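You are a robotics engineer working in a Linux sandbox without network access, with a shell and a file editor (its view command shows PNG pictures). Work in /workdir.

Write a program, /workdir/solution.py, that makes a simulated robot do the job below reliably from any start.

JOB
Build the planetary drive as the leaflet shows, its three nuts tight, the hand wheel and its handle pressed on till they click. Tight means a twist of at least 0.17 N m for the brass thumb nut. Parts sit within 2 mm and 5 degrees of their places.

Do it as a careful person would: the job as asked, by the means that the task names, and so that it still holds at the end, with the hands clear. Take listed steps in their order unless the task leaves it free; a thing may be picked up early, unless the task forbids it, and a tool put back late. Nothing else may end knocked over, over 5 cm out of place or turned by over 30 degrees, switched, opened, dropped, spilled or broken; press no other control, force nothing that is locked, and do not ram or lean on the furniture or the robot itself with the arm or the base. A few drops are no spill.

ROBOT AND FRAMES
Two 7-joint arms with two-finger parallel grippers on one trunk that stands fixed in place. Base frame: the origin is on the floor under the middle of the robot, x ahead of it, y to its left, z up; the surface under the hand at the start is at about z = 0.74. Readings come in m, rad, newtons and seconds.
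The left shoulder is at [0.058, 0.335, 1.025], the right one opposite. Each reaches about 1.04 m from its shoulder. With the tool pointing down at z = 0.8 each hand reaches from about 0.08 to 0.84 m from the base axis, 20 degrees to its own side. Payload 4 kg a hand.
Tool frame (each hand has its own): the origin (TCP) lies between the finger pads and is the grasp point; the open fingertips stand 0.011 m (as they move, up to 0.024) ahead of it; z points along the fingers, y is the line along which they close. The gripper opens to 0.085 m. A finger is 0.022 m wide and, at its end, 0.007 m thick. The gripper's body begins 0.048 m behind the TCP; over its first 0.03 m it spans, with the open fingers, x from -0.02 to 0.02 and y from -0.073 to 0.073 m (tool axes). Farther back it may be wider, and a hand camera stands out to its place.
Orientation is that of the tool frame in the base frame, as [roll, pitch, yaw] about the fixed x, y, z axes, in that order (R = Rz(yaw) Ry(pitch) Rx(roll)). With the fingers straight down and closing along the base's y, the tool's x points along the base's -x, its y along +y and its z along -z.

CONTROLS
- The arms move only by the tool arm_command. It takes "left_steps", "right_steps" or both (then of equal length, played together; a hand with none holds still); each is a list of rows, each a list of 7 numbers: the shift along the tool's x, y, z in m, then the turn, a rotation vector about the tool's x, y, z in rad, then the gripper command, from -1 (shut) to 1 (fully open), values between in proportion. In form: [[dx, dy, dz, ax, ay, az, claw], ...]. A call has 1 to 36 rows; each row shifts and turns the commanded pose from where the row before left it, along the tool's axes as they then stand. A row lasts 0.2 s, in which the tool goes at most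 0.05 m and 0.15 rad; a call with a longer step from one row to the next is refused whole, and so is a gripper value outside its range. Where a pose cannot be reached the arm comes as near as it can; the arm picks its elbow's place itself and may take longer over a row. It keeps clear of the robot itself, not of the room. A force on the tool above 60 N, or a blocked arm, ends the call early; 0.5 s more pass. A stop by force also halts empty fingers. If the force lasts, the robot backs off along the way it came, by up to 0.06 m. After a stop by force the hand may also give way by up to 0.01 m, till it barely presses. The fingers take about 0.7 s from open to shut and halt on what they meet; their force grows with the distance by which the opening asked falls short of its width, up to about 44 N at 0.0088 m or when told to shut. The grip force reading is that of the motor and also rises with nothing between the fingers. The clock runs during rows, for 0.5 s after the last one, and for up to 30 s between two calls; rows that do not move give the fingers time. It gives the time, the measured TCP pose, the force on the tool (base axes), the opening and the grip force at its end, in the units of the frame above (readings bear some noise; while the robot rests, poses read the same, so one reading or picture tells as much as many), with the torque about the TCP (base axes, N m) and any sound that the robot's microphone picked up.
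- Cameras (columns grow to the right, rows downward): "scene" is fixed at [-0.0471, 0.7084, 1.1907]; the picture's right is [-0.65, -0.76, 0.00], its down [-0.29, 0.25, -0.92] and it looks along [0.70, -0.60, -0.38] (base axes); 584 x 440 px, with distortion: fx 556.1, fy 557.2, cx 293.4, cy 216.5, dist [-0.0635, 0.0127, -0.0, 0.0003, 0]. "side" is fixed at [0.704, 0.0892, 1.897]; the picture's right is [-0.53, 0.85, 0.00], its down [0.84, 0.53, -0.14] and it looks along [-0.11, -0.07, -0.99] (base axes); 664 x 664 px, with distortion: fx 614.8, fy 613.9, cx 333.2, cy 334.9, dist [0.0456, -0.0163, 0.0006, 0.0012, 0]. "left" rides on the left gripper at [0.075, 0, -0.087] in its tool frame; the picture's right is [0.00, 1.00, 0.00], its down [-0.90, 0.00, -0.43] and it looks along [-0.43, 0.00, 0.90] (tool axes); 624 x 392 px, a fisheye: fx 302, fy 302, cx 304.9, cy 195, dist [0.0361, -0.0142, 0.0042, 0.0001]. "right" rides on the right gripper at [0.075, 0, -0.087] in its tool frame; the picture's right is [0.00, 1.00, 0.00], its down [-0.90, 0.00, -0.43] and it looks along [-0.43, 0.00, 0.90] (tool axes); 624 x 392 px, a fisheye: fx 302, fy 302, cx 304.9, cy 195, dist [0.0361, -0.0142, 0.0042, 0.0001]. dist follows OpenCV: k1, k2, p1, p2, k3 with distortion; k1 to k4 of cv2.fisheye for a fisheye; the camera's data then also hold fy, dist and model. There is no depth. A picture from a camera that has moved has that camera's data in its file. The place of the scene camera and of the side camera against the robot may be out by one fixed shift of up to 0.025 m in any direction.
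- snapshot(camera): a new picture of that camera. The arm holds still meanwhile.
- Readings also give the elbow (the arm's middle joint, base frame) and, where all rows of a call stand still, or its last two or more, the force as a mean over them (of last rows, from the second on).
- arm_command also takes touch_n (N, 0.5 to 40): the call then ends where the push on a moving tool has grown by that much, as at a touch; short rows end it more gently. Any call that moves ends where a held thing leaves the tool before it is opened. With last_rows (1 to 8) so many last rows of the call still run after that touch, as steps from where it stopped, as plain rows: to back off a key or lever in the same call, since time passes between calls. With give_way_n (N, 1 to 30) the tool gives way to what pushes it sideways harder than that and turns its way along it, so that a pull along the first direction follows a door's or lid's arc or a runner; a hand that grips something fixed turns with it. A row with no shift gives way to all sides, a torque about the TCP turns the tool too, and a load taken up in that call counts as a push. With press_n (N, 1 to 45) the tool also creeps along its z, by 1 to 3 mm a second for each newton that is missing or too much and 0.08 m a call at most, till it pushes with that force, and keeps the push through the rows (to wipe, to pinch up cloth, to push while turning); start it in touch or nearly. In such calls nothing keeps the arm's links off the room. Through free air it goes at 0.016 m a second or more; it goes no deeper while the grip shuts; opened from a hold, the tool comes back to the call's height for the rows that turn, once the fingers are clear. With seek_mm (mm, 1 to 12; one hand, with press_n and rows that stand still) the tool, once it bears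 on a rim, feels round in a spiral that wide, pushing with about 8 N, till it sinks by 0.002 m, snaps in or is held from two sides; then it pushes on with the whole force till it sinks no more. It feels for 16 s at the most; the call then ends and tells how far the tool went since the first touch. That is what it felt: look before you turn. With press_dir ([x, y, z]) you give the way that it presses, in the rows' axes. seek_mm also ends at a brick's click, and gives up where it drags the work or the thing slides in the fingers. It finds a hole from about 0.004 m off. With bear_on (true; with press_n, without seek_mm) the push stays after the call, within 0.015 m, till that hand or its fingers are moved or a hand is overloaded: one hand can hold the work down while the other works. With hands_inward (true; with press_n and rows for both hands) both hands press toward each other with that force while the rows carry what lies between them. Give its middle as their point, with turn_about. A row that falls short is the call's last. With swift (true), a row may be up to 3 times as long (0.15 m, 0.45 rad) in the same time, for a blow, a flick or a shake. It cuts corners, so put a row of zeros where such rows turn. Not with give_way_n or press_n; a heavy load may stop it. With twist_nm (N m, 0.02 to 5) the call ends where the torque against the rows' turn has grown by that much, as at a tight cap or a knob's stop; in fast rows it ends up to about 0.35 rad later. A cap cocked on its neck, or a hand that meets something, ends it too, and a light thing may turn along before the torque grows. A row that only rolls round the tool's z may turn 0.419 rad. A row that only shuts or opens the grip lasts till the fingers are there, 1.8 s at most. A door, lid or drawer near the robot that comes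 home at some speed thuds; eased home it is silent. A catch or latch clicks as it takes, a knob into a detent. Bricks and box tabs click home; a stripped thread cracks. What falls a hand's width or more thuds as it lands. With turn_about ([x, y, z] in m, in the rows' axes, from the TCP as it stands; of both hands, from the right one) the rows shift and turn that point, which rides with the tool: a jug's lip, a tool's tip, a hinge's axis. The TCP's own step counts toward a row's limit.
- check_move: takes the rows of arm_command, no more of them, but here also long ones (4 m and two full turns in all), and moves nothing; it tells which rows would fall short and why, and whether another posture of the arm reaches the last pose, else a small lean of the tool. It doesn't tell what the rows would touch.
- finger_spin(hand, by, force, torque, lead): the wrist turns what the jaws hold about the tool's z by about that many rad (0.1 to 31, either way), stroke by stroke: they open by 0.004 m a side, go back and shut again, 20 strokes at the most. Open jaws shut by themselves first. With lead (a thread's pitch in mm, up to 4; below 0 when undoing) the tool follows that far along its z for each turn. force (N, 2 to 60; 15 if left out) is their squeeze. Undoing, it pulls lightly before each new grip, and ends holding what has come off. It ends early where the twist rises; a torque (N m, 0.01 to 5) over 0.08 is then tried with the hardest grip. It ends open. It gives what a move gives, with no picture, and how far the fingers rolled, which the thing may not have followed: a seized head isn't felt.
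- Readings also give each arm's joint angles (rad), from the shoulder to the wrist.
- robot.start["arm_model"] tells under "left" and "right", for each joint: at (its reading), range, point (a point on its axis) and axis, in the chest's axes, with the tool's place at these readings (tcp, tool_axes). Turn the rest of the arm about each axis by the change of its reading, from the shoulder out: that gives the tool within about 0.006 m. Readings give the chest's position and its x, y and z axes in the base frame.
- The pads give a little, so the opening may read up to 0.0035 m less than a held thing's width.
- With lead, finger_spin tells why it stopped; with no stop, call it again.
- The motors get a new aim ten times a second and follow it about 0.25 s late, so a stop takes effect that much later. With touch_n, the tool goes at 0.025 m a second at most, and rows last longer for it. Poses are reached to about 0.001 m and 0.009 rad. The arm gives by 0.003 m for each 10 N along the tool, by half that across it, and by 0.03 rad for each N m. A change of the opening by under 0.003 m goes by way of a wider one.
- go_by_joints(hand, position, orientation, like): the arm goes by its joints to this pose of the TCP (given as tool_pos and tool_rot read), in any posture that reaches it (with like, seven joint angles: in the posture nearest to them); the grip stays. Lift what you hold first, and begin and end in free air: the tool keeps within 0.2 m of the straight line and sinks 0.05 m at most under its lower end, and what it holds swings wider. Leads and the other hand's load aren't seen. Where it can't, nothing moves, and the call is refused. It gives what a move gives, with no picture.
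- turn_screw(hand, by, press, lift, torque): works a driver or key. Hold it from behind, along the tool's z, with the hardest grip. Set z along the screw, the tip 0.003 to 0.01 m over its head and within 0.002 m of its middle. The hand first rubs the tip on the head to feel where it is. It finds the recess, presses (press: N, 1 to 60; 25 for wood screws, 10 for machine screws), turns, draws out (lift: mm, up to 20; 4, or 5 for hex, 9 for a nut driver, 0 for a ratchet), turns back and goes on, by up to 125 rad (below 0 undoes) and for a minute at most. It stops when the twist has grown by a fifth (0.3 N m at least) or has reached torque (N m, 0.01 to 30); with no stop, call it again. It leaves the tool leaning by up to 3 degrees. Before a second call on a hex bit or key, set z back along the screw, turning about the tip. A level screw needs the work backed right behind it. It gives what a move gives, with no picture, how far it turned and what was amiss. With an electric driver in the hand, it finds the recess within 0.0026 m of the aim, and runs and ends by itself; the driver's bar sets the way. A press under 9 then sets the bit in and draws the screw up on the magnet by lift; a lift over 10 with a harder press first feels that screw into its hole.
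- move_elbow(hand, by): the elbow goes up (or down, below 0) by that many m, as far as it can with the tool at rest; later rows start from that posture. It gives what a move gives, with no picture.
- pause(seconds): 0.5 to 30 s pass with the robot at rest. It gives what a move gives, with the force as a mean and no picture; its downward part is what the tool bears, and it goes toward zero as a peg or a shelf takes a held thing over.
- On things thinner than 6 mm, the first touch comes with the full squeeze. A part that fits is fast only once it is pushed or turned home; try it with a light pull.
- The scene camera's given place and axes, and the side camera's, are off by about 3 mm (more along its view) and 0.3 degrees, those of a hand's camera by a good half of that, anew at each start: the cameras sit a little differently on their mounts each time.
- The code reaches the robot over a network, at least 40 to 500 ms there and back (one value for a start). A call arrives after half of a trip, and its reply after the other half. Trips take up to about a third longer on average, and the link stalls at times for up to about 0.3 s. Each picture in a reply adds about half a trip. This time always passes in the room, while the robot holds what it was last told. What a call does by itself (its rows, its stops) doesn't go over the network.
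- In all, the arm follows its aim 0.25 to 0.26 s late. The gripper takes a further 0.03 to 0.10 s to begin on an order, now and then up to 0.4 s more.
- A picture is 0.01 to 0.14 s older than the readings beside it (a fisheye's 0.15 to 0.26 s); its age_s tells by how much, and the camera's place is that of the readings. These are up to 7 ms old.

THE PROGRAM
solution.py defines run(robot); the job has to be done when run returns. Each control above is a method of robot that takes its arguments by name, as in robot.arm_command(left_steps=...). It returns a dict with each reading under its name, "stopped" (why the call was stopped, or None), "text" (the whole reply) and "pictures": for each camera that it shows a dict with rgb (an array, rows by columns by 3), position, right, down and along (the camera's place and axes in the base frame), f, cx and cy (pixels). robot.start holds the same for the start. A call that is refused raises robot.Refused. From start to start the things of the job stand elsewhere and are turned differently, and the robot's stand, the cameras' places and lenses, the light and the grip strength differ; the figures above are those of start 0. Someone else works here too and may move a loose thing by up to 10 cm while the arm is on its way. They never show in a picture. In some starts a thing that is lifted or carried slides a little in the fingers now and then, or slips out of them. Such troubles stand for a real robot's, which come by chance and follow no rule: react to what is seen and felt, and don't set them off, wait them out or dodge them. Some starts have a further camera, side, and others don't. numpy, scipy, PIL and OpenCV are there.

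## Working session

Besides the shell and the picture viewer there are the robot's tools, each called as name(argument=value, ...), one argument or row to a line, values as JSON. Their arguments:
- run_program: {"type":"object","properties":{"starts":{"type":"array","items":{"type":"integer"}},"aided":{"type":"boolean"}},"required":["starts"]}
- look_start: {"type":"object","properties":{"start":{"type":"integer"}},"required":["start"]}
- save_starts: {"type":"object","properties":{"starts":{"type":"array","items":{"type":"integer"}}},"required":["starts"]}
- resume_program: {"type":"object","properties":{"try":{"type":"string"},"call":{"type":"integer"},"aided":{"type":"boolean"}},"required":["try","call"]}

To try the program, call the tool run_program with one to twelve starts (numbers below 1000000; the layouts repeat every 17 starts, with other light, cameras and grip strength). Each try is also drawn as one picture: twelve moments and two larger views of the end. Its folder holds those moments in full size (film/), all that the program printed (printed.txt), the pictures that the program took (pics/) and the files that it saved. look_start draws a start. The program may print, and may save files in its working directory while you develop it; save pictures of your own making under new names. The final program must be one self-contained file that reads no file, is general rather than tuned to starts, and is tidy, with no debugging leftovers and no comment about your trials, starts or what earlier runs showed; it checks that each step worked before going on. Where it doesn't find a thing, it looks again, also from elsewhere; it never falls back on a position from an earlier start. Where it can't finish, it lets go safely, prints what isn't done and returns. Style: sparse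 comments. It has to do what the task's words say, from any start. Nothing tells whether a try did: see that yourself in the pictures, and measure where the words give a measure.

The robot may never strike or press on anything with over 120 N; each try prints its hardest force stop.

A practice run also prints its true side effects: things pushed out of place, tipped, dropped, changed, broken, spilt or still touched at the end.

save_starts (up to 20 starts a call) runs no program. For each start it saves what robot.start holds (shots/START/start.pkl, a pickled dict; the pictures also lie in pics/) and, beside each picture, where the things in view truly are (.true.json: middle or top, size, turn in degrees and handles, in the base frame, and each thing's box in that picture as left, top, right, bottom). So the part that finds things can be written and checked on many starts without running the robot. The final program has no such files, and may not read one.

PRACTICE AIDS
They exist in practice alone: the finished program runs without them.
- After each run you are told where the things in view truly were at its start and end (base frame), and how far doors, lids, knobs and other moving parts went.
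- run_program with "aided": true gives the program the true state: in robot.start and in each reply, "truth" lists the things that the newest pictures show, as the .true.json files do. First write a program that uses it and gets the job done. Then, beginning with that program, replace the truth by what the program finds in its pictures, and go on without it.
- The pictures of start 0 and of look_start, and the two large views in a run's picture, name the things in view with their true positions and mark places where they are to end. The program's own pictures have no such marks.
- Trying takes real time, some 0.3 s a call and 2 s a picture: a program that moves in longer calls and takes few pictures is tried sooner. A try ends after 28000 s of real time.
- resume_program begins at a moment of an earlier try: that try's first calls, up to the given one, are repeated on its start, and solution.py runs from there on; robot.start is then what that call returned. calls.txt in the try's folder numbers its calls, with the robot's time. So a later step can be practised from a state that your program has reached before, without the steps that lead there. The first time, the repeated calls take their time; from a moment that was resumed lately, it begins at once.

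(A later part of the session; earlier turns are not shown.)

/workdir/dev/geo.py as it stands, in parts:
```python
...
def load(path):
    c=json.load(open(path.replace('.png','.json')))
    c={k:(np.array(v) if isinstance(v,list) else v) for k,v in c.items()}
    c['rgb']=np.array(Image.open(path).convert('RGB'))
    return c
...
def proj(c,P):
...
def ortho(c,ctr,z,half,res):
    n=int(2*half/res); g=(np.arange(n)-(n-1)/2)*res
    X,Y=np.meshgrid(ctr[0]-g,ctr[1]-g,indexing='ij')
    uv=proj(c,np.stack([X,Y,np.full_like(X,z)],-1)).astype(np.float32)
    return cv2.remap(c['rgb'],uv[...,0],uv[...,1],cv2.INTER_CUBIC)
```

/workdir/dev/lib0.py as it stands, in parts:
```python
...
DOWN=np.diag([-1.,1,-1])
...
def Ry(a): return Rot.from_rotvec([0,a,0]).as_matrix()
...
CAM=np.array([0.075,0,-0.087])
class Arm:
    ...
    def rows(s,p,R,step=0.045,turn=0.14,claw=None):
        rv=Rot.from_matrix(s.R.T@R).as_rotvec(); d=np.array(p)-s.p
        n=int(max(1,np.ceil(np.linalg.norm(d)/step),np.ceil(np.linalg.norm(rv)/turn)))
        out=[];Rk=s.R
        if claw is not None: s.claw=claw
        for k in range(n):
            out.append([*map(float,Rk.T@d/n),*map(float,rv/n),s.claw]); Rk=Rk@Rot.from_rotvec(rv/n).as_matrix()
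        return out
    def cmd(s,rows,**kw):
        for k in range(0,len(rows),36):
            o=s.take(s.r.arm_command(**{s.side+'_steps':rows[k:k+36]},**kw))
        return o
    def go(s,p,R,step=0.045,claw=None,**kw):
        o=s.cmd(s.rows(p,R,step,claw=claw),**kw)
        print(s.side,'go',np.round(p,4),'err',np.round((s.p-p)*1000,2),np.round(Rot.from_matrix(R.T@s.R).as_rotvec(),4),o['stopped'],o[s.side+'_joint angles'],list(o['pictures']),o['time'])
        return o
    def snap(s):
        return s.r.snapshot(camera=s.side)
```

run_program(
  starts=[0],
)

```text
start 0: the program ran to its end; ended at 19 s after 25 calls; force stops 0; side effects: none; picture: runs/002_start0/film.png
truly, at the start (base frame, m): ball bearing middle [0.509, -0.032, 0.744], turned 148.0 degrees; ball bearing middle [0.714, -0.407, 0.744], turned -123.0 degrees; pulley carrier middle [0.524, 0.461, 0.758], turned 170.0 degrees; sun carrier middle [0.763, -0.18, 0.761], turned 162.0 degrees; ring gear middle [0.53, 0.215, 0.752], turned -14.0 degrees; planet gear middle [0.553, -0.172, 0.749], turned 59.0 degrees; planet gear middle [0.497, 0.077, 0.749], turned 150.0 degrees; planet gear middle [0.507, -0.287, 0.749], turned 26.0 degrees; ring gear middle [0.726, 0.253, 0.752], turned -69.0 degrees; planet gear middle [0.559, 0.098, 0.749], turned -92.0 degrees; planet gear middle [0.794, 0.051, 0.749], turned 85.0 degrees; planet gear middle [0.568, -0.364, 0.749], turned -60.0 degrees; sun gear middle [0.636, -0.25, 0.765], turned -54.0 degrees; bearing bridge middle [0.66, 0.44, 0.746], turned 94.0 degrees; brass thumb nut middle [0.93, -0.317, 0.747], turned 84.0 degrees; brass thumb nut middle [0.84, -0.241, 0.747], turned -47.0 degrees
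truly, at the end (base frame, m): ball bearing middle [0.509, -0.032, 0.744], turned 148.0 degrees; ball bearing middle [0.714, -0.407, 0.744], turned -123.0 degrees; pulley carrier middle [0.524, 0.461, 0.758], turned 170.0 degrees; sun carrier middle [0.763, -0.18, 0.761], turned 162.0 degrees; ring gear middle [0.53, 0.215, 0.752], turned -14.0 degrees; planet gear middle [0.553, -0.172, 0.749], turned 59.0 degrees; planet gear middle [0.497, 0.077, 0.749], turned 150.0 degrees; planet gear middle [0.507, -0.287, 0.749], turned 26.0 degrees; ring gear middle [0.726, 0.253, 0.752], turned -69.0 degrees; planet gear middle [0.559, 0.098, 0.749], turned -92.0 degrees; planet gear middle [0.794, 0.051, 0.749], turned 85.0 degrees; planet gear middle [0.568, -0.364, 0.749], turned -60.0 degrees; sun gear middle [0.636, -0.25, 0.765], turned -54.0 degrees; bearing bridge middle [0.66, 0.44, 0.746], turned 94.0 degrees; brass thumb nut middle [0.93, -0.317, 0.747], turned 84.0 degrees; brass thumb nut middle [0.84, -0.241, 0.747], turned -47.0 degrees
ft_tool_rot: [-3.141, 0.0, -3.14]
left_force: [-0.1, 0.3, -0.2]
left_ft_torque: [0.0, 0.04, 0.0]
left_grip_width: 0.0855
left_grip_force: 0.1
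left_joint angles: [-0.463, 0.353, -1.148, 1.543, 0.323, 1.456, 2.442]
left_elbow: [0.1803, 0.4001, 1.4211]
right_tool_pos: [0.3505, -0.4517, 1.0508]
right_tool_rot: [3.138, 0.005, -3.14]
right_force: [-0.4, -0.1, 1.2]
right_ft_torque: [0.03, -0.02, -0.01]
right_grip_width: 0.0851
right_grip_force: 0.0
right_joint angles: [-1.614, 0.389, -1.611, 1.791, 0.393, 1.379, 3.065]
right_elbow: [0.0416, -0.4862, 1.4154]
right joints allow a turn about the tool's z of: [6.283, -0.873]
chest position: [-0.0, -0.0001, 1.0248]
chest axes: [[1.0, -0.0001, 0.0], [0.0001, 1.0, 0.0], [0.0, 0.0, 1.0]]
left go [0.9746 0.165  1.0014] err [-94.31   4.8   11.38] [0.0013 0.1019 0.0013] None [0.222, 1.208, -0.749, 0.051, 0.862, 1.401, 2.896] [] 5.3
left go [0.9746 0.065  1.0014] err [-91.41  99.8   10.08] [0.0003 0.0889 0.0014] None [0.225, 1.208, -0.744, 0.065, 0.864, 1.382, 2.882] [] 6.2
left go [ 0.9746 -0.035   1.0014] err [-89.01 191.3    8.58] [ 0.0057  0.0799 -0.0016] None [0.248, 1.227, -0.74, 0.019, 0.864, 1.386, 2.889] [] 7.1
left go [ 0.9746 -0.135   1.0014] err [-88.01 281.     8.58] [ 0.0047  0.0659 -0.0015] None [0.248, 1.213, -0.73, 0.072, 0.867, 1.351, 2.848] [] 8.2
left go [ 0.9371 -0.135   0.9365] err [-50.11 270.6   69.93] [ 0.0047  0.0609 -0.0015] None [0.279, 1.236, -0.723, 0.019, 0.869, 1.363, 2.857] [] 9.1
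left go [ 0.9371 -0.035   0.9365] err [-48.51 160.7   66.03] [ 0.0085  0.0538 -0.005 ] None [0.291, 1.243, -0.719, 0.019, 0.869, 1.347, 2.843] [] 10.1
left go [0.9371 0.065  0.9365] err [-43.51  55.1   57.83] [ 0.0086  0.0398 -0.0032] None [0.293, 1.251, -0.712, 0.037, 0.871, 1.316, 2.826] [] 11.1
left go [0.9371 0.165  0.9365] err [-2.21  1.1  -0.77] [-0.0019  0.0009 -0.0005] None [0.229, 1.349, -0.696, 0.019, 0.843, 1.183, 2.887] [] 13.0
left go [0.9021 0.165  0.8759] err [2.69 1.   0.05] [-0.0013  0.0039  0.0005] None [0.094, 1.196, -0.572, 0.646, 0.862, 0.857, 2.562] [] 14.6
left go [0.9021 0.065  0.8759] err [-0.91 -2.3   1.05] [-0.0004 -0.0001  0.0046] None [0.305, 1.306, -0.545, 0.349, 0.846, 1.005, 2.562] [] 15.9
left go [ 0.9021 -0.035   0.8759] err [-2.51 58.5   0.35] [ 0.0034 -0.0071 -0.0003] None [0.429, 1.431, -0.55, 0.019, 0.82, 1.136, 2.66] [] 17.5
left go [ 0.9021 -0.135   0.8759] err [ -4.21 149.7    0.15] [ 0.0084 -0.0121 -0.0003] None [0.438, 1.429, -0.545, 0.03, 0.82, 1.126, 2.644] [] 18.8
taken
```

```bash
cd /workdir; ls runs/002_start0 runs/002_start0/pics; cat runs/002_start0/calls.txt | head -8; head -5 runs/002_start0/printed.txt; tail -5 runs/002_start0/printed.txt
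```

```text
runs/002_start0:
calls.txt
film
film.png
pics
printed.txt
solution.py

runs/002_start0/pics:
000_left.json
000_left.png
000_right.json
000_right.png
000_scene.json
000_scene.png
000_side.json
000_side.png
004_left.json
004_left.png
006_left.json
006_left.png
008_left.json
008_left.png
010_left.json
010_left.png
012_left.json
012_left.png
014_left.json
014_left.png
017_left.json
017_left.png
019_left.json
019_left.png
021_left.json
021_left.png
023_left.json
023_left.png
026_left.json
026_left.png
028_left.json
028_left.png
1 1.8 s arm_command
2 5.3 s arm_command
3 5.3 s snapshot
4 6.2 s arm_command
5 6.2 s snapshot
6 7.1 s arm_command
7 7.2 s snapshot
8 8.2 s arm_command
['Refused', 'start']
right go [ 0.35 -0.45  1.05] err [ 0.5 -1.7  0.8] [-0.0036 -0.005  -0.0016] None [-1.614, 0.389, -1.611, 1.791, 0.393, 1.379, 3.065] [] 1.8
time: 1.8
left_tool_pos: [0.4166, 0.1948, 1.0779]
left_tool_rot: [-3.141, 0.0, -3.14]
left go [0.9021 0.165  0.8759] err [2.69 1.   0.05] [-0.0013  0.0039  0.0005] None [0.094, 1.196, -0.572, 0.646, 0.862, 0.857, 2.562] [] 14.6
left go [0.9021 0.065  0.8759] err [-0.91 -2.3   1.05] [-0.0004 -0.0001  0.0046] None [0.305, 1.306, -0.545, 0.349, 0.846, 1.005, 2.562] [] 15.9
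left go [ 0.9021 -0.035   0.8759] err [-2.51 58.5   0.35] [ 0.0034 -0.0071 -0.0003] None [0.429, 1.431, -0.55, 0.019, 0.82, 1.136, 2.66] [] 17.5
left go [ 0.9021 -0.135   0.8759] err [ -4.21 149.7    0.15] [ 0.0084 -0.0121 -0.0003] None [0.438, 1.429, -0.545, 0.03, 0.82, 1.126, 2.644] [] 18.8
taken
```

```bash
cd /workdir; cat > dev/leaf.py <<'EOF'
import sys,glob; sys.path.insert(0,'dev')
from geo import *
def rect(c,y0,y1,h0,h1,res=0.00025):
    ys=np.arange(y0,y1,-res); hs=np.arange(h1,h0,-res)
    H,Y=np.meshgrid(hs,ys,indexing='ij')
    P=np.stack([0.875+0.5*H,Y,0.74+0.866*H],-1)
    uv=proj(c,P).astype(np.float32)
    return cv2.remap(c['rgb'],uv[...,0],uv[...,1],cv2.INTER_LANCZOS4)
if __name__=='__main__':
    c=load('runs/002_start0/pics/019_left.png')
    Image.fromarray(rect(c,0.24,-0.1,0,0.27)).save('/tmp/a.png')
EOF
python3 dev/leaf.py
```

```text
(no output)
```

View /tmp/a.png

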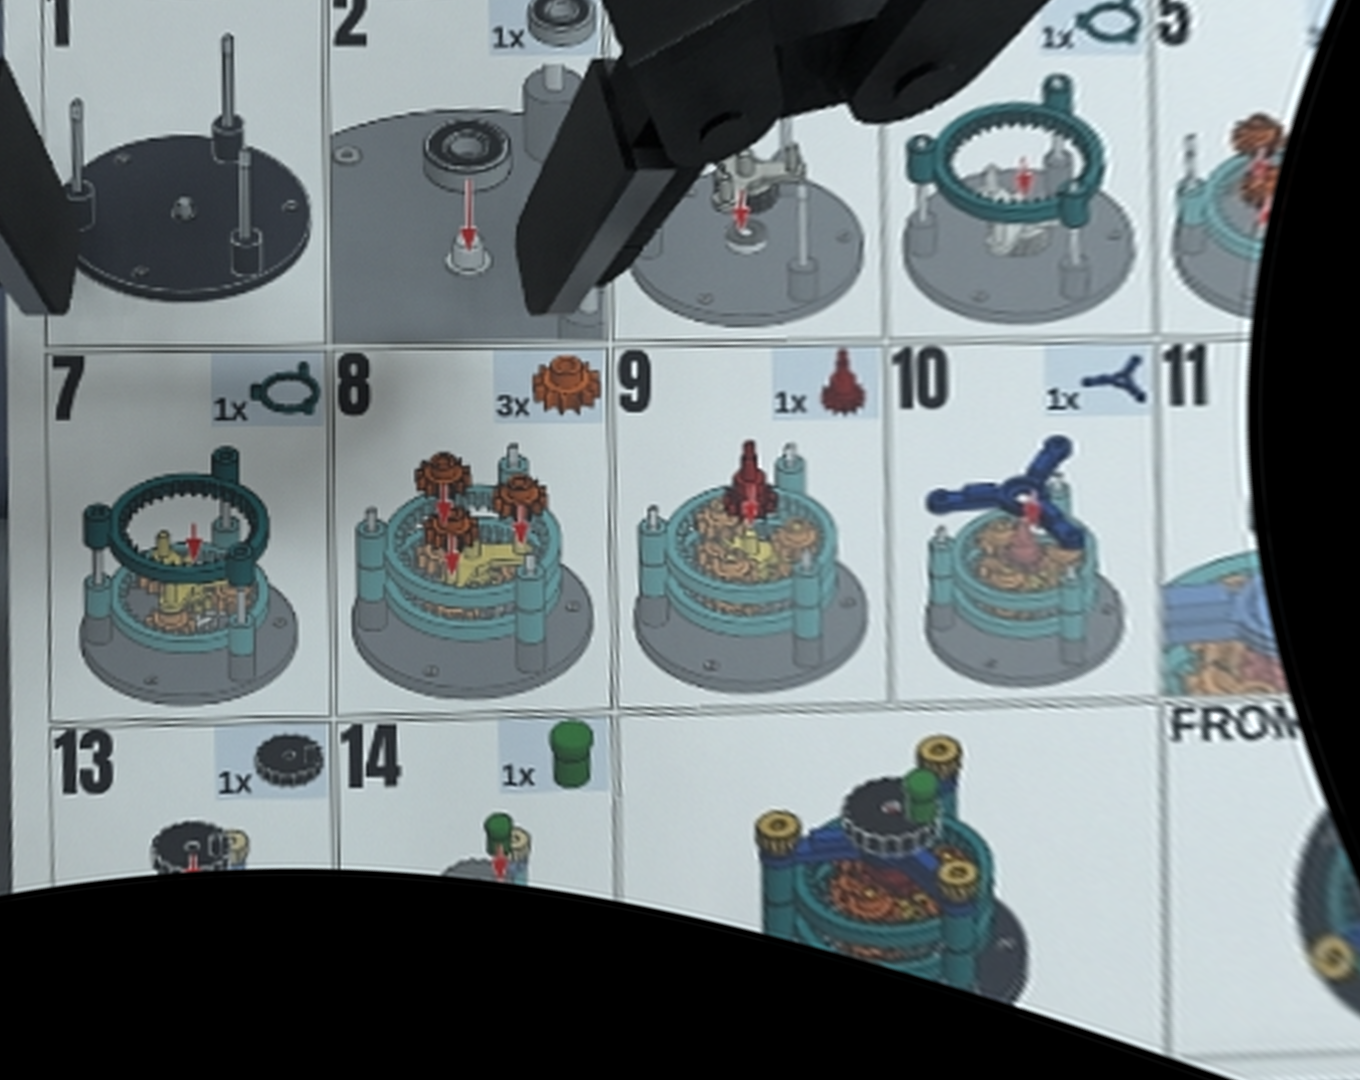

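```bash
cd /workdir; cat >> dev/lib0.py <<'EOF'
    def fine(s,p,R,**kw):
        s.go(p,R,**kw)
        s.cmd(s.rows(p,R)+[[0,0,0,0,0,0,s.claw]]*2)
    def look(s,c,R,tag=''):
        s.cmd(s.rows(np.array(c)-R@CAM,R)+[[0,0,0,0,0,0,s.claw]]*3)
        o=s.snap(); pic=o['pictures'][s.side]
        print('look',tag,np.round(pic['position']-c,3),s.o['stopped'])
        import pickle; pickle.dump(pic,open(f'v_{tag}.pkl','wb'))
EOF
cat dev/lib0.py > solution.py; cat >> solution.py <<'EOF'
def run(robot):
    L=Arm(robot,'left'); Rr=Arm(robot,'right')
    L.go([0.35,0.45,1.05],DOWN)
    R=Ry(-np.radians(40))@DOWN
    n=np.array([-0.866,0,0.5]); up=np.array([0.5,0,0.866])
    for i,(y,h) in enumerate(((-0.15,0.2),(-0.15,0.13),(-0.15,0.06))):
        Rr.look(np.array([0.875,y,0.74])+up*h+n*0.16,R,f'leaf{i}')
    Rr.go([0.6,-0.2,0.95],DOWN)
    P=dict(suncar=(0.763,-0.18),sun=(0.636,-0.25),planet=(0.553,-0.172),bear=(0.509,-0.032),nut=(0.431,-0.06),wheel=(0.619,-0.085),handle=(0.6985,-0.1147))
    for k,(x,y) in P.items():
        z=0.74+0.087+0.075
        Rr.look([x,y,z],DOWN,k+'_top')
        Rr.look([x-0.09,y,z-0.01],DOWN,k+'_obl')
        Rr.go(Rr.p+[0,0,0.06],DOWN)
    Rr.go([0.35,-0.45,1.05],DOWN)
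    for i,(y,h) in enumerate(((0.05,0.2),(0.05,0.12),(0.16,0.05))):
        L.look(np.array([0.875,y,0.74])+up*h+n*0.16,R,f'leafl{i}')
    L.go([0.6,0.2,0.98],DOWN)
    P=dict(base=(0.661,0.033,0.12),ring=(0.53,0.215,0.05),pulcar=(0.524,0.461,0.05),bridge=(0.66,0.44,0.05))
    for k,(x,y,h) in P.items():
        z=0.74+0.087+h
        L.go([x+0.075,y,0.9],DOWN)
        L.look([x,y,z],DOWN,k+'_top')
        L.go(L.p+[0,0,0.04],DOWN)
        L.look([x-0.14,y,z],DOWN,k+'_obl')
        L.go(L.p+[0,0,0.06],DOWN)
EOF
```

```text
(no output)
```

run_program(
  starts=[0],
  aided=true,
)

```text
start 0: the program ran to its end; ended at 93 s after 79 calls; force stops 0; side effects: none; picture: runs/003_start0/film.png
truly, at the start (base frame, m): ball bearing middle [0.509, -0.032, 0.744], turned 148.0 degrees; ball bearing middle [0.714, -0.407, 0.744], turned -123.0 degrees; pulley carrier middle [0.524, 0.461, 0.758], turned 170.0 degrees; sun carrier middle [0.763, -0.18, 0.761], turned 162.0 degrees; ring gear middle [0.53, 0.215, 0.752], turned -14.0 degrees; planet gear middle [0.553, -0.172, 0.749], turned 59.0 degrees; planet gear middle [0.497, 0.077, 0.749], turned 150.0 degrees; planet gear middle [0.507, -0.287, 0.749], turned 26.0 degrees; ring gear middle [0.726, 0.253, 0.752], turned -69.0 degrees; planet gear middle [0.559, 0.098, 0.749], turned -92.0 degrees; planet gear middle [0.794, 0.051, 0.749], turned 85.0 degrees; planet gear middle [0.568, -0.364, 0.749], turned -60.0 degrees; sun gear middle [0.636, -0.25, 0.765], turned -54.0 degrees; bearing bridge middle [0.66, 0.44, 0.746], turned 94.0 degrees; brass thumb nut middle [0.93, -0.317, 0.747], turned 84.0 degrees; brass thumb nut middle [0.84, -0.241, 0.747], turned -47.0 degrees
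truly, at the end (base frame, m): ball bearing middle [0.509, -0.032, 0.744], turned 148.0 degrees; ball bearing middle [0.714, -0.407, 0.744], turned -123.0 degrees; pulley carrier middle [0.524, 0.461, 0.758], turned 170.0 degrees; sun carrier middle [0.763, -0.18, 0.761], turned 162.0 degrees; ring gear middle [0.53, 0.215, 0.752], turned -14.0 degrees; planet gear middle [0.553, -0.172, 0.749], turned 59.0 degrees; planet gear middle [0.497, 0.077, 0.749], turned 150.0 degrees; planet gear middle [0.507, -0.287, 0.749], turned 26.0 degrees; ring gear middle [0.726, 0.253, 0.752], turned -69.0 degrees; planet gear middle [0.559, 0.098, 0.749], turned -92.0 degrees; planet gear middle [0.794, 0.051, 0.749], turned 85.0 degrees; planet gear middle [0.568, -0.364, 0.749], turned -60.0 degrees; sun gear middle [0.636, -0.25, 0.765], turned -54.0 degrees; bearing bridge middle [0.66, 0.44, 0.746], turned 94.0 degrees; brass thumb nut middle [0.93, -0.317, 0.747], turned 84.0 degrees; brass thumb nut middle [0.84, -0.241, 0.747], turned -47.0 degrees
-0.001   0.0026] None [0.099, 1.103, -0.761, 0.803, 0.674, 1.419, 2.515] [] 47.5
right go [ 0.35 -0.45  1.05] err [-0.5  1.1  1.9] [0.0016 0.     0.0006] None [-1.613, 0.379, -1.611, 1.791, 0.387, 1.381, 3.063] [] 50.7
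look leafl0 [-0.039  0.026  0.005] None
look leafl1 [ 0.     0.002 -0.001] None
look leafl2 [-0.    -0.001  0.001] None
left go [0.6  0.2  0.98] err [-2.9  0.3  1.6] [-0.0006 -0.012  -0.0036] None [-0.237, 0.85, -1.091, 1.171, 0.74, 1.499, 2.414] [] 61.1
left go [0.736 0.033 0.9  ] err [-22.4  26.3   9.3] [0.0006 0.005  0.0036] None [0.387, 1.311, -0.881, 0.024, 0.874, 1.82, 2.738] [] 63.6
look base_top [-0.019  0.019  0.034] None
left go [0.7182 0.0509 0.9342] err [ -1.3   0.9 -31.9] [ 0.0066 -0.005   0.0036] None [0.396, 1.321, -0.876, 0.021, 0.867, 1.799, 2.731] [] 65.3
look base_obl [ 0.001 -0.001  0.002] None
left go [0.5974 0.0321 0.9218] err [-1.  -2.4 -0.5] [ 0.0056 -0.003  -0.0036] None [0.161, 0.997, -0.958, 0.979, 0.761, 1.466, 2.227] [] 69.2
left go [0.605 0.215 0.9  ] err [0.7 1.1 1. ] [-0.0004  0.002   0.0016] None [-0.26, 0.932, -1.012, 1.278, 0.773, 1.335, 2.414] [] 70.8
look ring_top [0.002 0.003 0.001] None
left go [0.6075 0.2173 0.8297] err [-1.9  0.1  0. ] [ 0.0036 -0.005  -0.0006] None [-0.262, 1.012, -0.962, 1.375, 0.848, 1.183, 2.353] [] 73.5
look ring_obl [-0.001  0.001 -0.001] None
left go [0.4643 0.2151 0.8482] err [-0.2 -0.3  0.8] [ 0.0006 -0.002  -0.0016] None [-0.37, 0.782, -1.033, 1.862, 0.812, 0.988, 2.115] [] 76.6
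left go [0.599 0.461 0.9  ] err [-1.8  0.2  0.6] [0.0046 0.002  0.0006] None [-0.728, 0.944, -1.058, 1.297, 0.805, 1.346, 2.833] [] 78.6
look pulcar_top [-0.001 -0.001  0.   ] None
left go [0.5991 0.4601 0.8298] err [-0.3 -0.8  0. ] [-0.0046 -0.002  -0.0016] None [-0.71, 1.026, -0.998, 1.382, 0.885, 1.206, 2.765] [] 81.6
look pulcar_obl [-0.001  0.001  0.001] None
left go [0.4587 0.4612 0.8496] err [-0.4  1.6  0.5] [ 0.0056 -0.004  -0.0016] None [-1.002, 0.819, -1.098, 1.861, 0.855, 1.026, 2.677] [] 84.7
left go [0.735 0.44  0.9  ] err [ 1.2 -1.2 -0.3] [-0.0016  0.003   0.0026] None [-0.342, 1.204, -1.012, 0.506, 0.918, 1.648, 3.06] [] 87.0
look bridge_top [0.001 0.002 0.002] None
left go [0.7359 0.4413 0.831 ] err [-0.7  0.2  0.1] [ 0.0036 -0.002  -0.0006] None [-0.393, 1.253, -0.97, 0.66, 0.902, 1.487, 3.004] [] 89.7
look bridge_obl [-0.001 -0.001 -0.   ] None
left go [0.5953 0.4385 0.8494] err [1.3 1.  0.7] [ 0.0006 -0.003  -0.0036] None [-0.705, 1.007, -1.054, 1.391, 0.888, 1.246, 2.719] [] 92.9
```

```bash
cd /workdir; ls runs/003_start0; cat > /tmp/v.py <<'EOF'
import sys,pickle; sys.path.insert(0,'dev')
from leaf import *
D='runs/003_start0/'
import glob,os
def pk(t): 
    f=glob.glob(D+'**/v_'+t+'.pkl',recursive=True)[0]; return pickle.load(open(f,'rb'))
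a=rect(pk('leaf0'),0.02,-0.2,0.17,0.30,0.0002)
b=rect(pk('leaf1'),0.02,-0.2,0.075,0.19,0.0002)
c=rect(pk('leaf2'),0.02,-0.2,0.0,0.10,0.0002)
Image.fromarray(np.vstack([a,b,c])).resize((880,1380)).save('/tmp/a.png')
EOF
python3 /tmp/v.py
```

```text
calls.txt
film
film.png
pics
printed.txt
solution.py
v_base_obl.pkl
v_base_top.pkl
v_bear_obl.pkl
v_bear_top.pkl
v_bridge_obl.pkl
v_bridge_top.pkl
v_handle_obl.pkl
v_handle_top.pkl
v_leaf0.pkl
v_leaf1.pkl
v_leaf2.pkl
v_leafl0.pkl
v_leafl1.pkl
v_leafl2.pkl
v_nut_obl.pkl
v_nut_top.pkl
v_planet_obl.pkl
v_planet_top.pkl
v_pulcar_obl.pkl
v_pulcar_top.pkl
v_ring_obl.pkl
v_ring_top.pkl
v_sun_obl.pkl
v_sun_top.pkl
v_suncar_obl.pkl
v_suncar_top.pkl
v_wheel_obl.pkl
v_wheel_top.pkl
```

View /tmp/a.png

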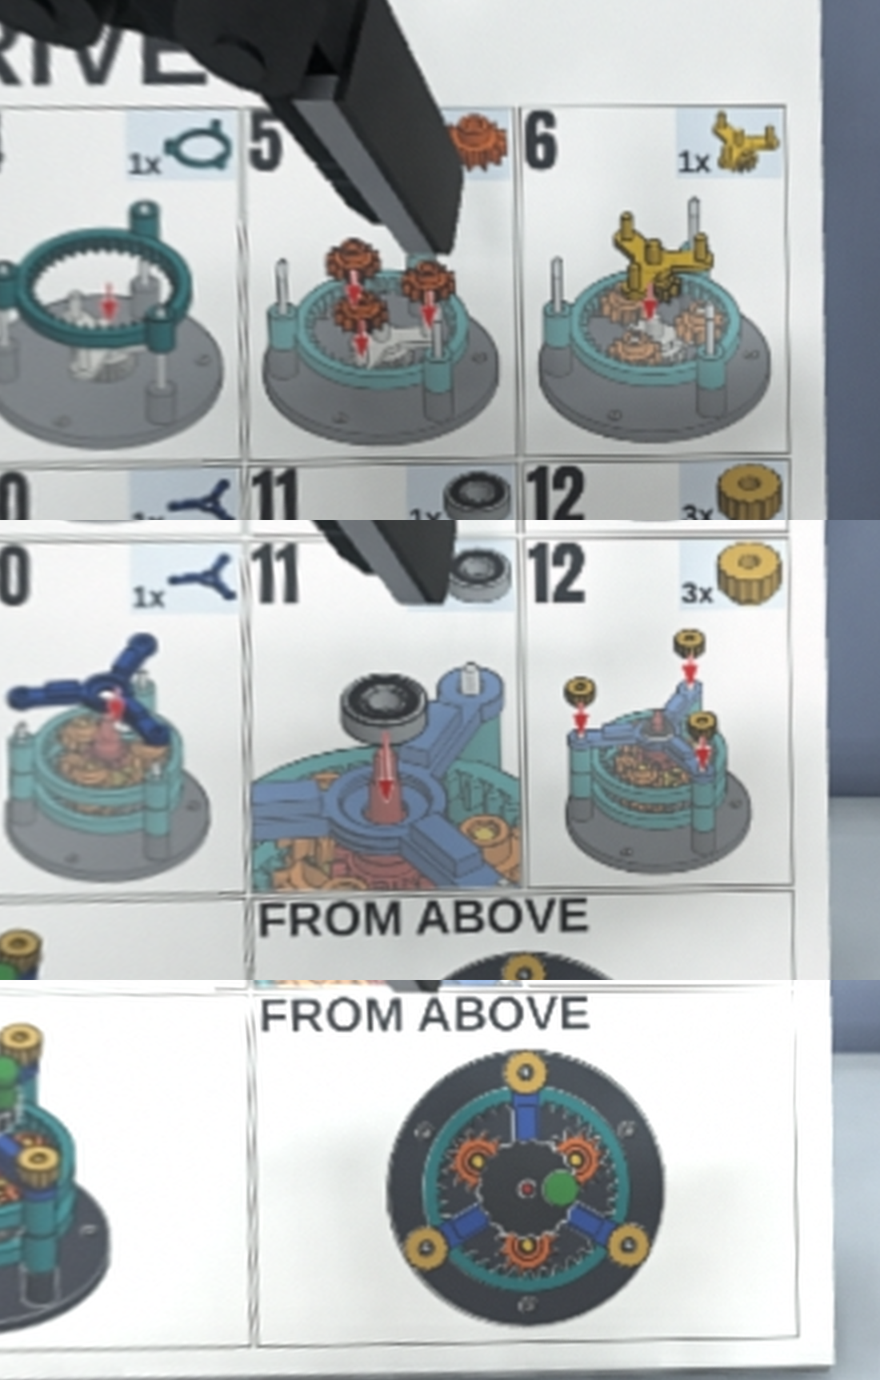

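```bash
cd /workdir; cat >> dev/geo.py <<'EOF'
def virt(c,P,half,n=400,up=(0,0,1)):
    P=np.array(P,float); a=P-c['position']; a/=np.linalg.norm(a)
    up=np.array(up,float)
    if abs(a@up)>0.97: up=np.array([1.,0,0])
    r=np.cross(a,up); r/=np.linalg.norm(r); d=np.cross(a,r)
    g=(np.arange(n)-(n-1)/2)*2*half/n
    V,U=np.meshgrid(g,g,indexing='ij')
    uv=proj(c,P+U[...,None]*r+V[...,None]*d).astype(np.float32)
    return cv2.remap(c['rgb'],uv[...,0],uv[...,1],cv2.INTER_LANCZOS4)
import pickle,glob
def pk(D,t):
    return pickle.load(open(glob.glob(f'/workdir/runs/{D}*/v_{t}.pkl')[0],'rb'))
def grid(ims,w,path='/tmp/a.png'):
    ims=list(ims)
    while len(ims)%w: ims.append(np.zeros_like(ims[0]))
    Image.fromarray(np.vstack([np.hstack(ims[i:i+w]) for i in range(0,len(ims),w)])).save(path)
EOF
cat > /tmp/v.py <<'EOF'
import sys; sys.path.insert(0,'dev')
from geo import *
P=dict(suncar=(0.763,-0.18,.04),sun=(0.636,-0.25,.04),planet=(0.553,-0.172,.025),bear=(0.509,-0.032,.025),nut=(0.431,-0.06,.025),wheel=(0.619,-0.085,.035),handle=(0.6985,-0.1147,.025),pulcar=(0.524,0.461,0.045))
ims=[]
for k,(x,y,h) in P.items():
    for s in ('_top','_obl'):
        ims.append(virt(pk('003',k+s),(x,y,0.755),h,340))
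grid(ims,4)
P=dict(base=(0.661,0.033,0.09),ring=(0.53,0.215,0.075),bridge=(0.66,0.44,0.08))
ims=[]
for s in ('_top','_obl'):
    for k,(x,y,h) in P.items():
        ims.append(virt(pk('003',k+s),(x,y,0.755+(0.02 if k=='base' else 0)),h,520))
grid(ims,3,'/tmp/b.png')
EOF
python3 /tmp/v.py
```

```text
(no output)
```

View /tmp/a.png

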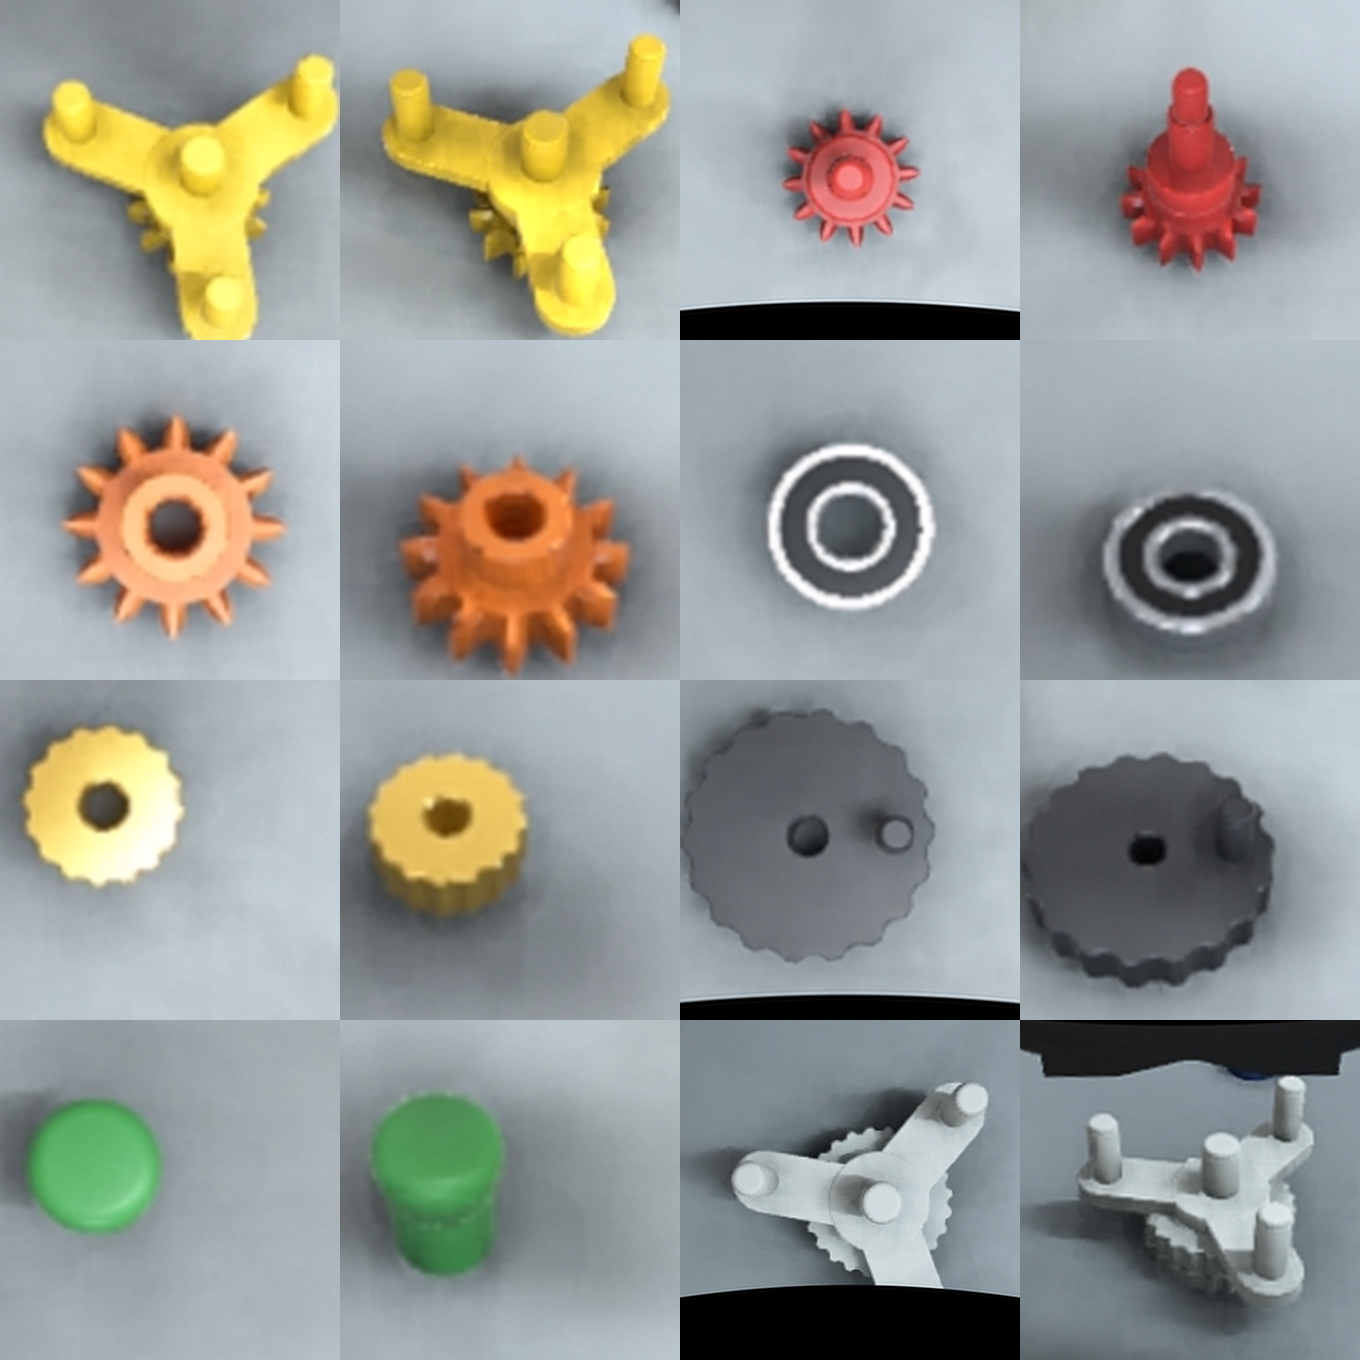

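View /tmp/b.png

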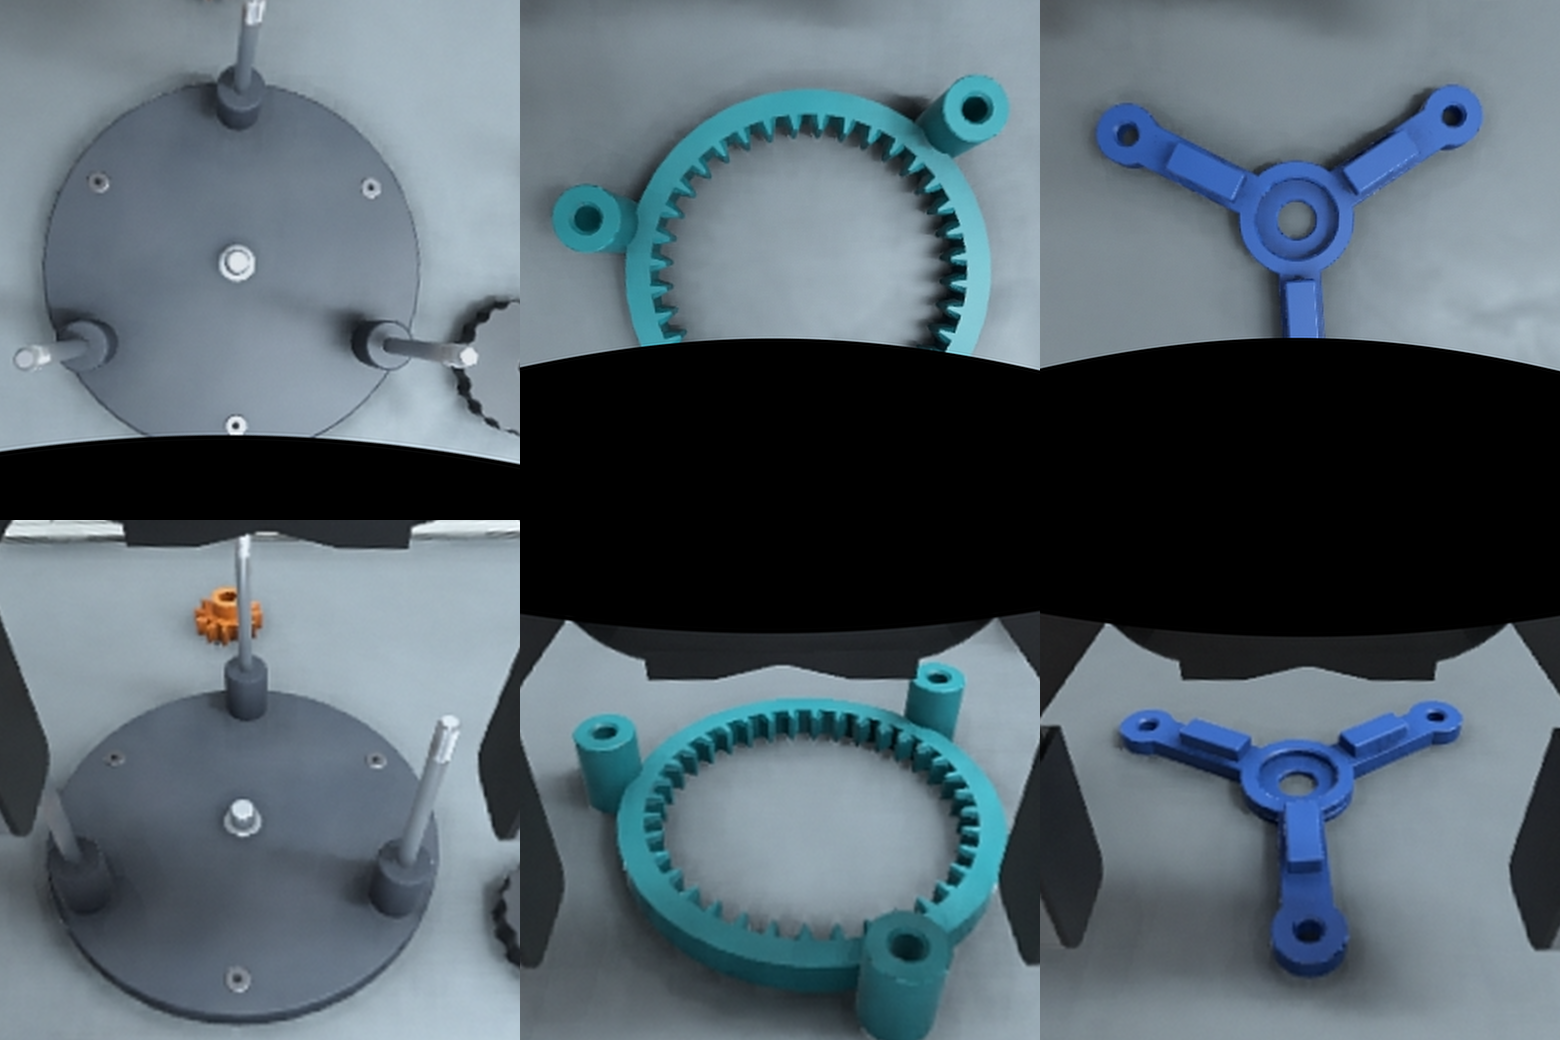

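```bash
cd /workdir; cat > /tmp/v.py <<'EOF'
import sys; sys.path.insert(0,'dev')
from geo import *
ims=[]
for s in range(17):
    c=load(f'shots/{s}/pics/000_side.png')
    o=ortho(c,(0.65,0.03),0.746,0.6,0.002)
    g=cv2.cvtColor(o,cv2.COLOR_RGB2GRAY).astype(np.float32)
    gx=cv2.Sobel(g,-1,1,0);gy=cv2.Sobel(g,-1,0,1); m=np.hypot(gx,gy)+20; gx/=m;gy/=m
    yy,xx=np.mgrid[-45:46,-45:46];r=np.hypot(xx,yy)+1e-6;w=np.exp(-(r-37.5)**2/2)
    sc=cv2.filter2D(gx,-1,(w*xx/r).astype(np.float32))+cv2.filter2D(gy,-1,(w*yy/r).astype(np.float32))
    sc[:150]=0;sc[450:]=0;sc[:,:200]=0;sc[:,400:]=0
    i,j=np.unravel_index(sc.argmax(),sc.shape); x=0.65-(i-299.5)*0.002;y=0.03-(j-299.5)*0.002
    st=pickle.load(open(f'shots/{s}/start.pkl','rb'))
    print(s,round(x,3),round(y,3),int(sc.max()),'dL %.3f dR %.3f'%(np.hypot(x-.0576,y-.3348),np.hypot(x-.0576,y+.3348)),st['left_tool_pos'],st['right_tool_pos'],st['chest position'],st['pictures']['left']['f'],st['pictures']['left']['rgb'].shape)
    cv2.circle(o,(j,i),37,(255,0,255),1)
    ims.append(cv2.resize(o[50:550],(390,325),interpolation=cv2.INTER_AREA))
grid(ims,5)
EOF
python3 /tmp/v.py
```

```text
0 0.661 0.033 250 dL 0.675 dR 0.707 [0.4165, 0.1951, 1.0779] [0.4892, -0.2365, 1.0678] [-0.0, -0.0002, 1.0248] 302.0 (392, 624, 3)
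1 0.621 -0.009 325 dL 0.660 dR 0.651 [0.4329, 0.1545, 1.0579] [0.4179, -0.1929, 1.0742] [-0.0, -0.0, 1.025] 302.0 (392, 624, 3)
2 0.667 0.035 340 dL 0.679 dR 0.713 [0.4136, 0.201, 1.1168] [0.4961, -0.2222, 1.0188] [-0.0, 0.0, 1.0249] 302.0 (392, 624, 3)
3 0.611 -0.007 347 dL 0.650 dR 0.643 [0.435, 0.1485, 1.0839] [0.4215, -0.1838, 1.102] [0.0001, 0.0002, 1.0247] 302.0 (392, 624, 3)
4 0.619 0.089 276 dL 0.613 dR 0.703 [0.4897, 0.2353, 1.0293] [0.4385, -0.1384, 1.0954] [0.0002, -0.0001, 1.0247] 302.0 (392, 624, 3)
5 0.619 -0.019 317 dL 0.664 dR 0.644 [0.4462, 0.1105, 1.0813] [0.4179, -0.1919, 1.0814] [0.0, 0.0, 1.0247] 302.0 (392, 624, 3)
6 0.371 0.135 231 dL 0.372 dR 0.565 [0.4705, 0.2721, 1.0858] [0.4518, -0.0859, 1.1208] [-0.0002, -0.0001, 1.0248] 302.0 (392, 624, 3)
7 0.615 0.095 281 dL 0.607 dR 0.704 [0.4812, 0.2522, 1.0215] [0.4136, -0.2009, 1.1178] [0.0, 0.0001, 1.0248] 302.0 (392, 624, 3)
8 0.669 0.137 418 dL 0.643 dR 0.772 [0.43, 0.1632, 1.0541] [0.4892, -0.2369, 1.0721] [0.0, 0.0001, 1.0247] 302.0 (392, 624, 3)
9 0.609 0.085 211 dL 0.605 dR 0.693 [0.4211, 0.1842, 1.067] [0.5173, -0.1661, 1.0188] [0.0002, 0.0001, 1.0248] 302.0 (392, 624, 3)
10 0.621 0.091 234 dL 0.614 dR 0.706 [0.4716, 0.2698, 1.0509] [0.5283, -0.1262, 1.0208] [0.0, -0.0001, 1.0246] 302.0 (392, 624, 3)
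11 0.621 0.089 250 dL 0.615 dR 0.705 [0.4924, 0.2296, 1.0375] [0.4852, -0.2452, 1.0683] [-0.0, 0.0001, 1.0249] 302.0 (392, 624, 3)
12 0.611 0.043 382 dL 0.626 dR 0.670 [0.5021, 0.2083, 1.0192] [0.4899, -0.2352, 1.0299] [0.0, 0.0002, 1.025] 302.0 (392, 624, 3)
13 0.725 0.199 223 dL 0.681 dR 0.855 [0.4184, 0.1906, 1.0871] [0.4277, -0.1691, 1.0718] [-0.0001, 0.0, 1.0248] 302.0 (392, 624, 3)
14 0.671 -0.003 236 dL 0.700 dR 0.697 [0.4505, 0.0908, 1.1] [0.4163, -0.1957, 1.0896] [-0.0, -0.0001, 1.0247] 302.0 (392, 624, 3)
15 0.621 -0.009 313 dL 0.660 dR 0.651 [0.4338, 0.1523, 1.1175] [0.4908, -0.2337, 1.0281] [-0.0001, -0.0001, 1.0248] 302.0 (392, 624, 3)
16 0.613 0.093 253 dL 0.606 dR 0.701 [0.4206, 0.1859, 1.0778] [0.4887, -0.238, 1.0452] [0.0, -0.0, 1.0247] 302.0 (392, 624, 3)
```

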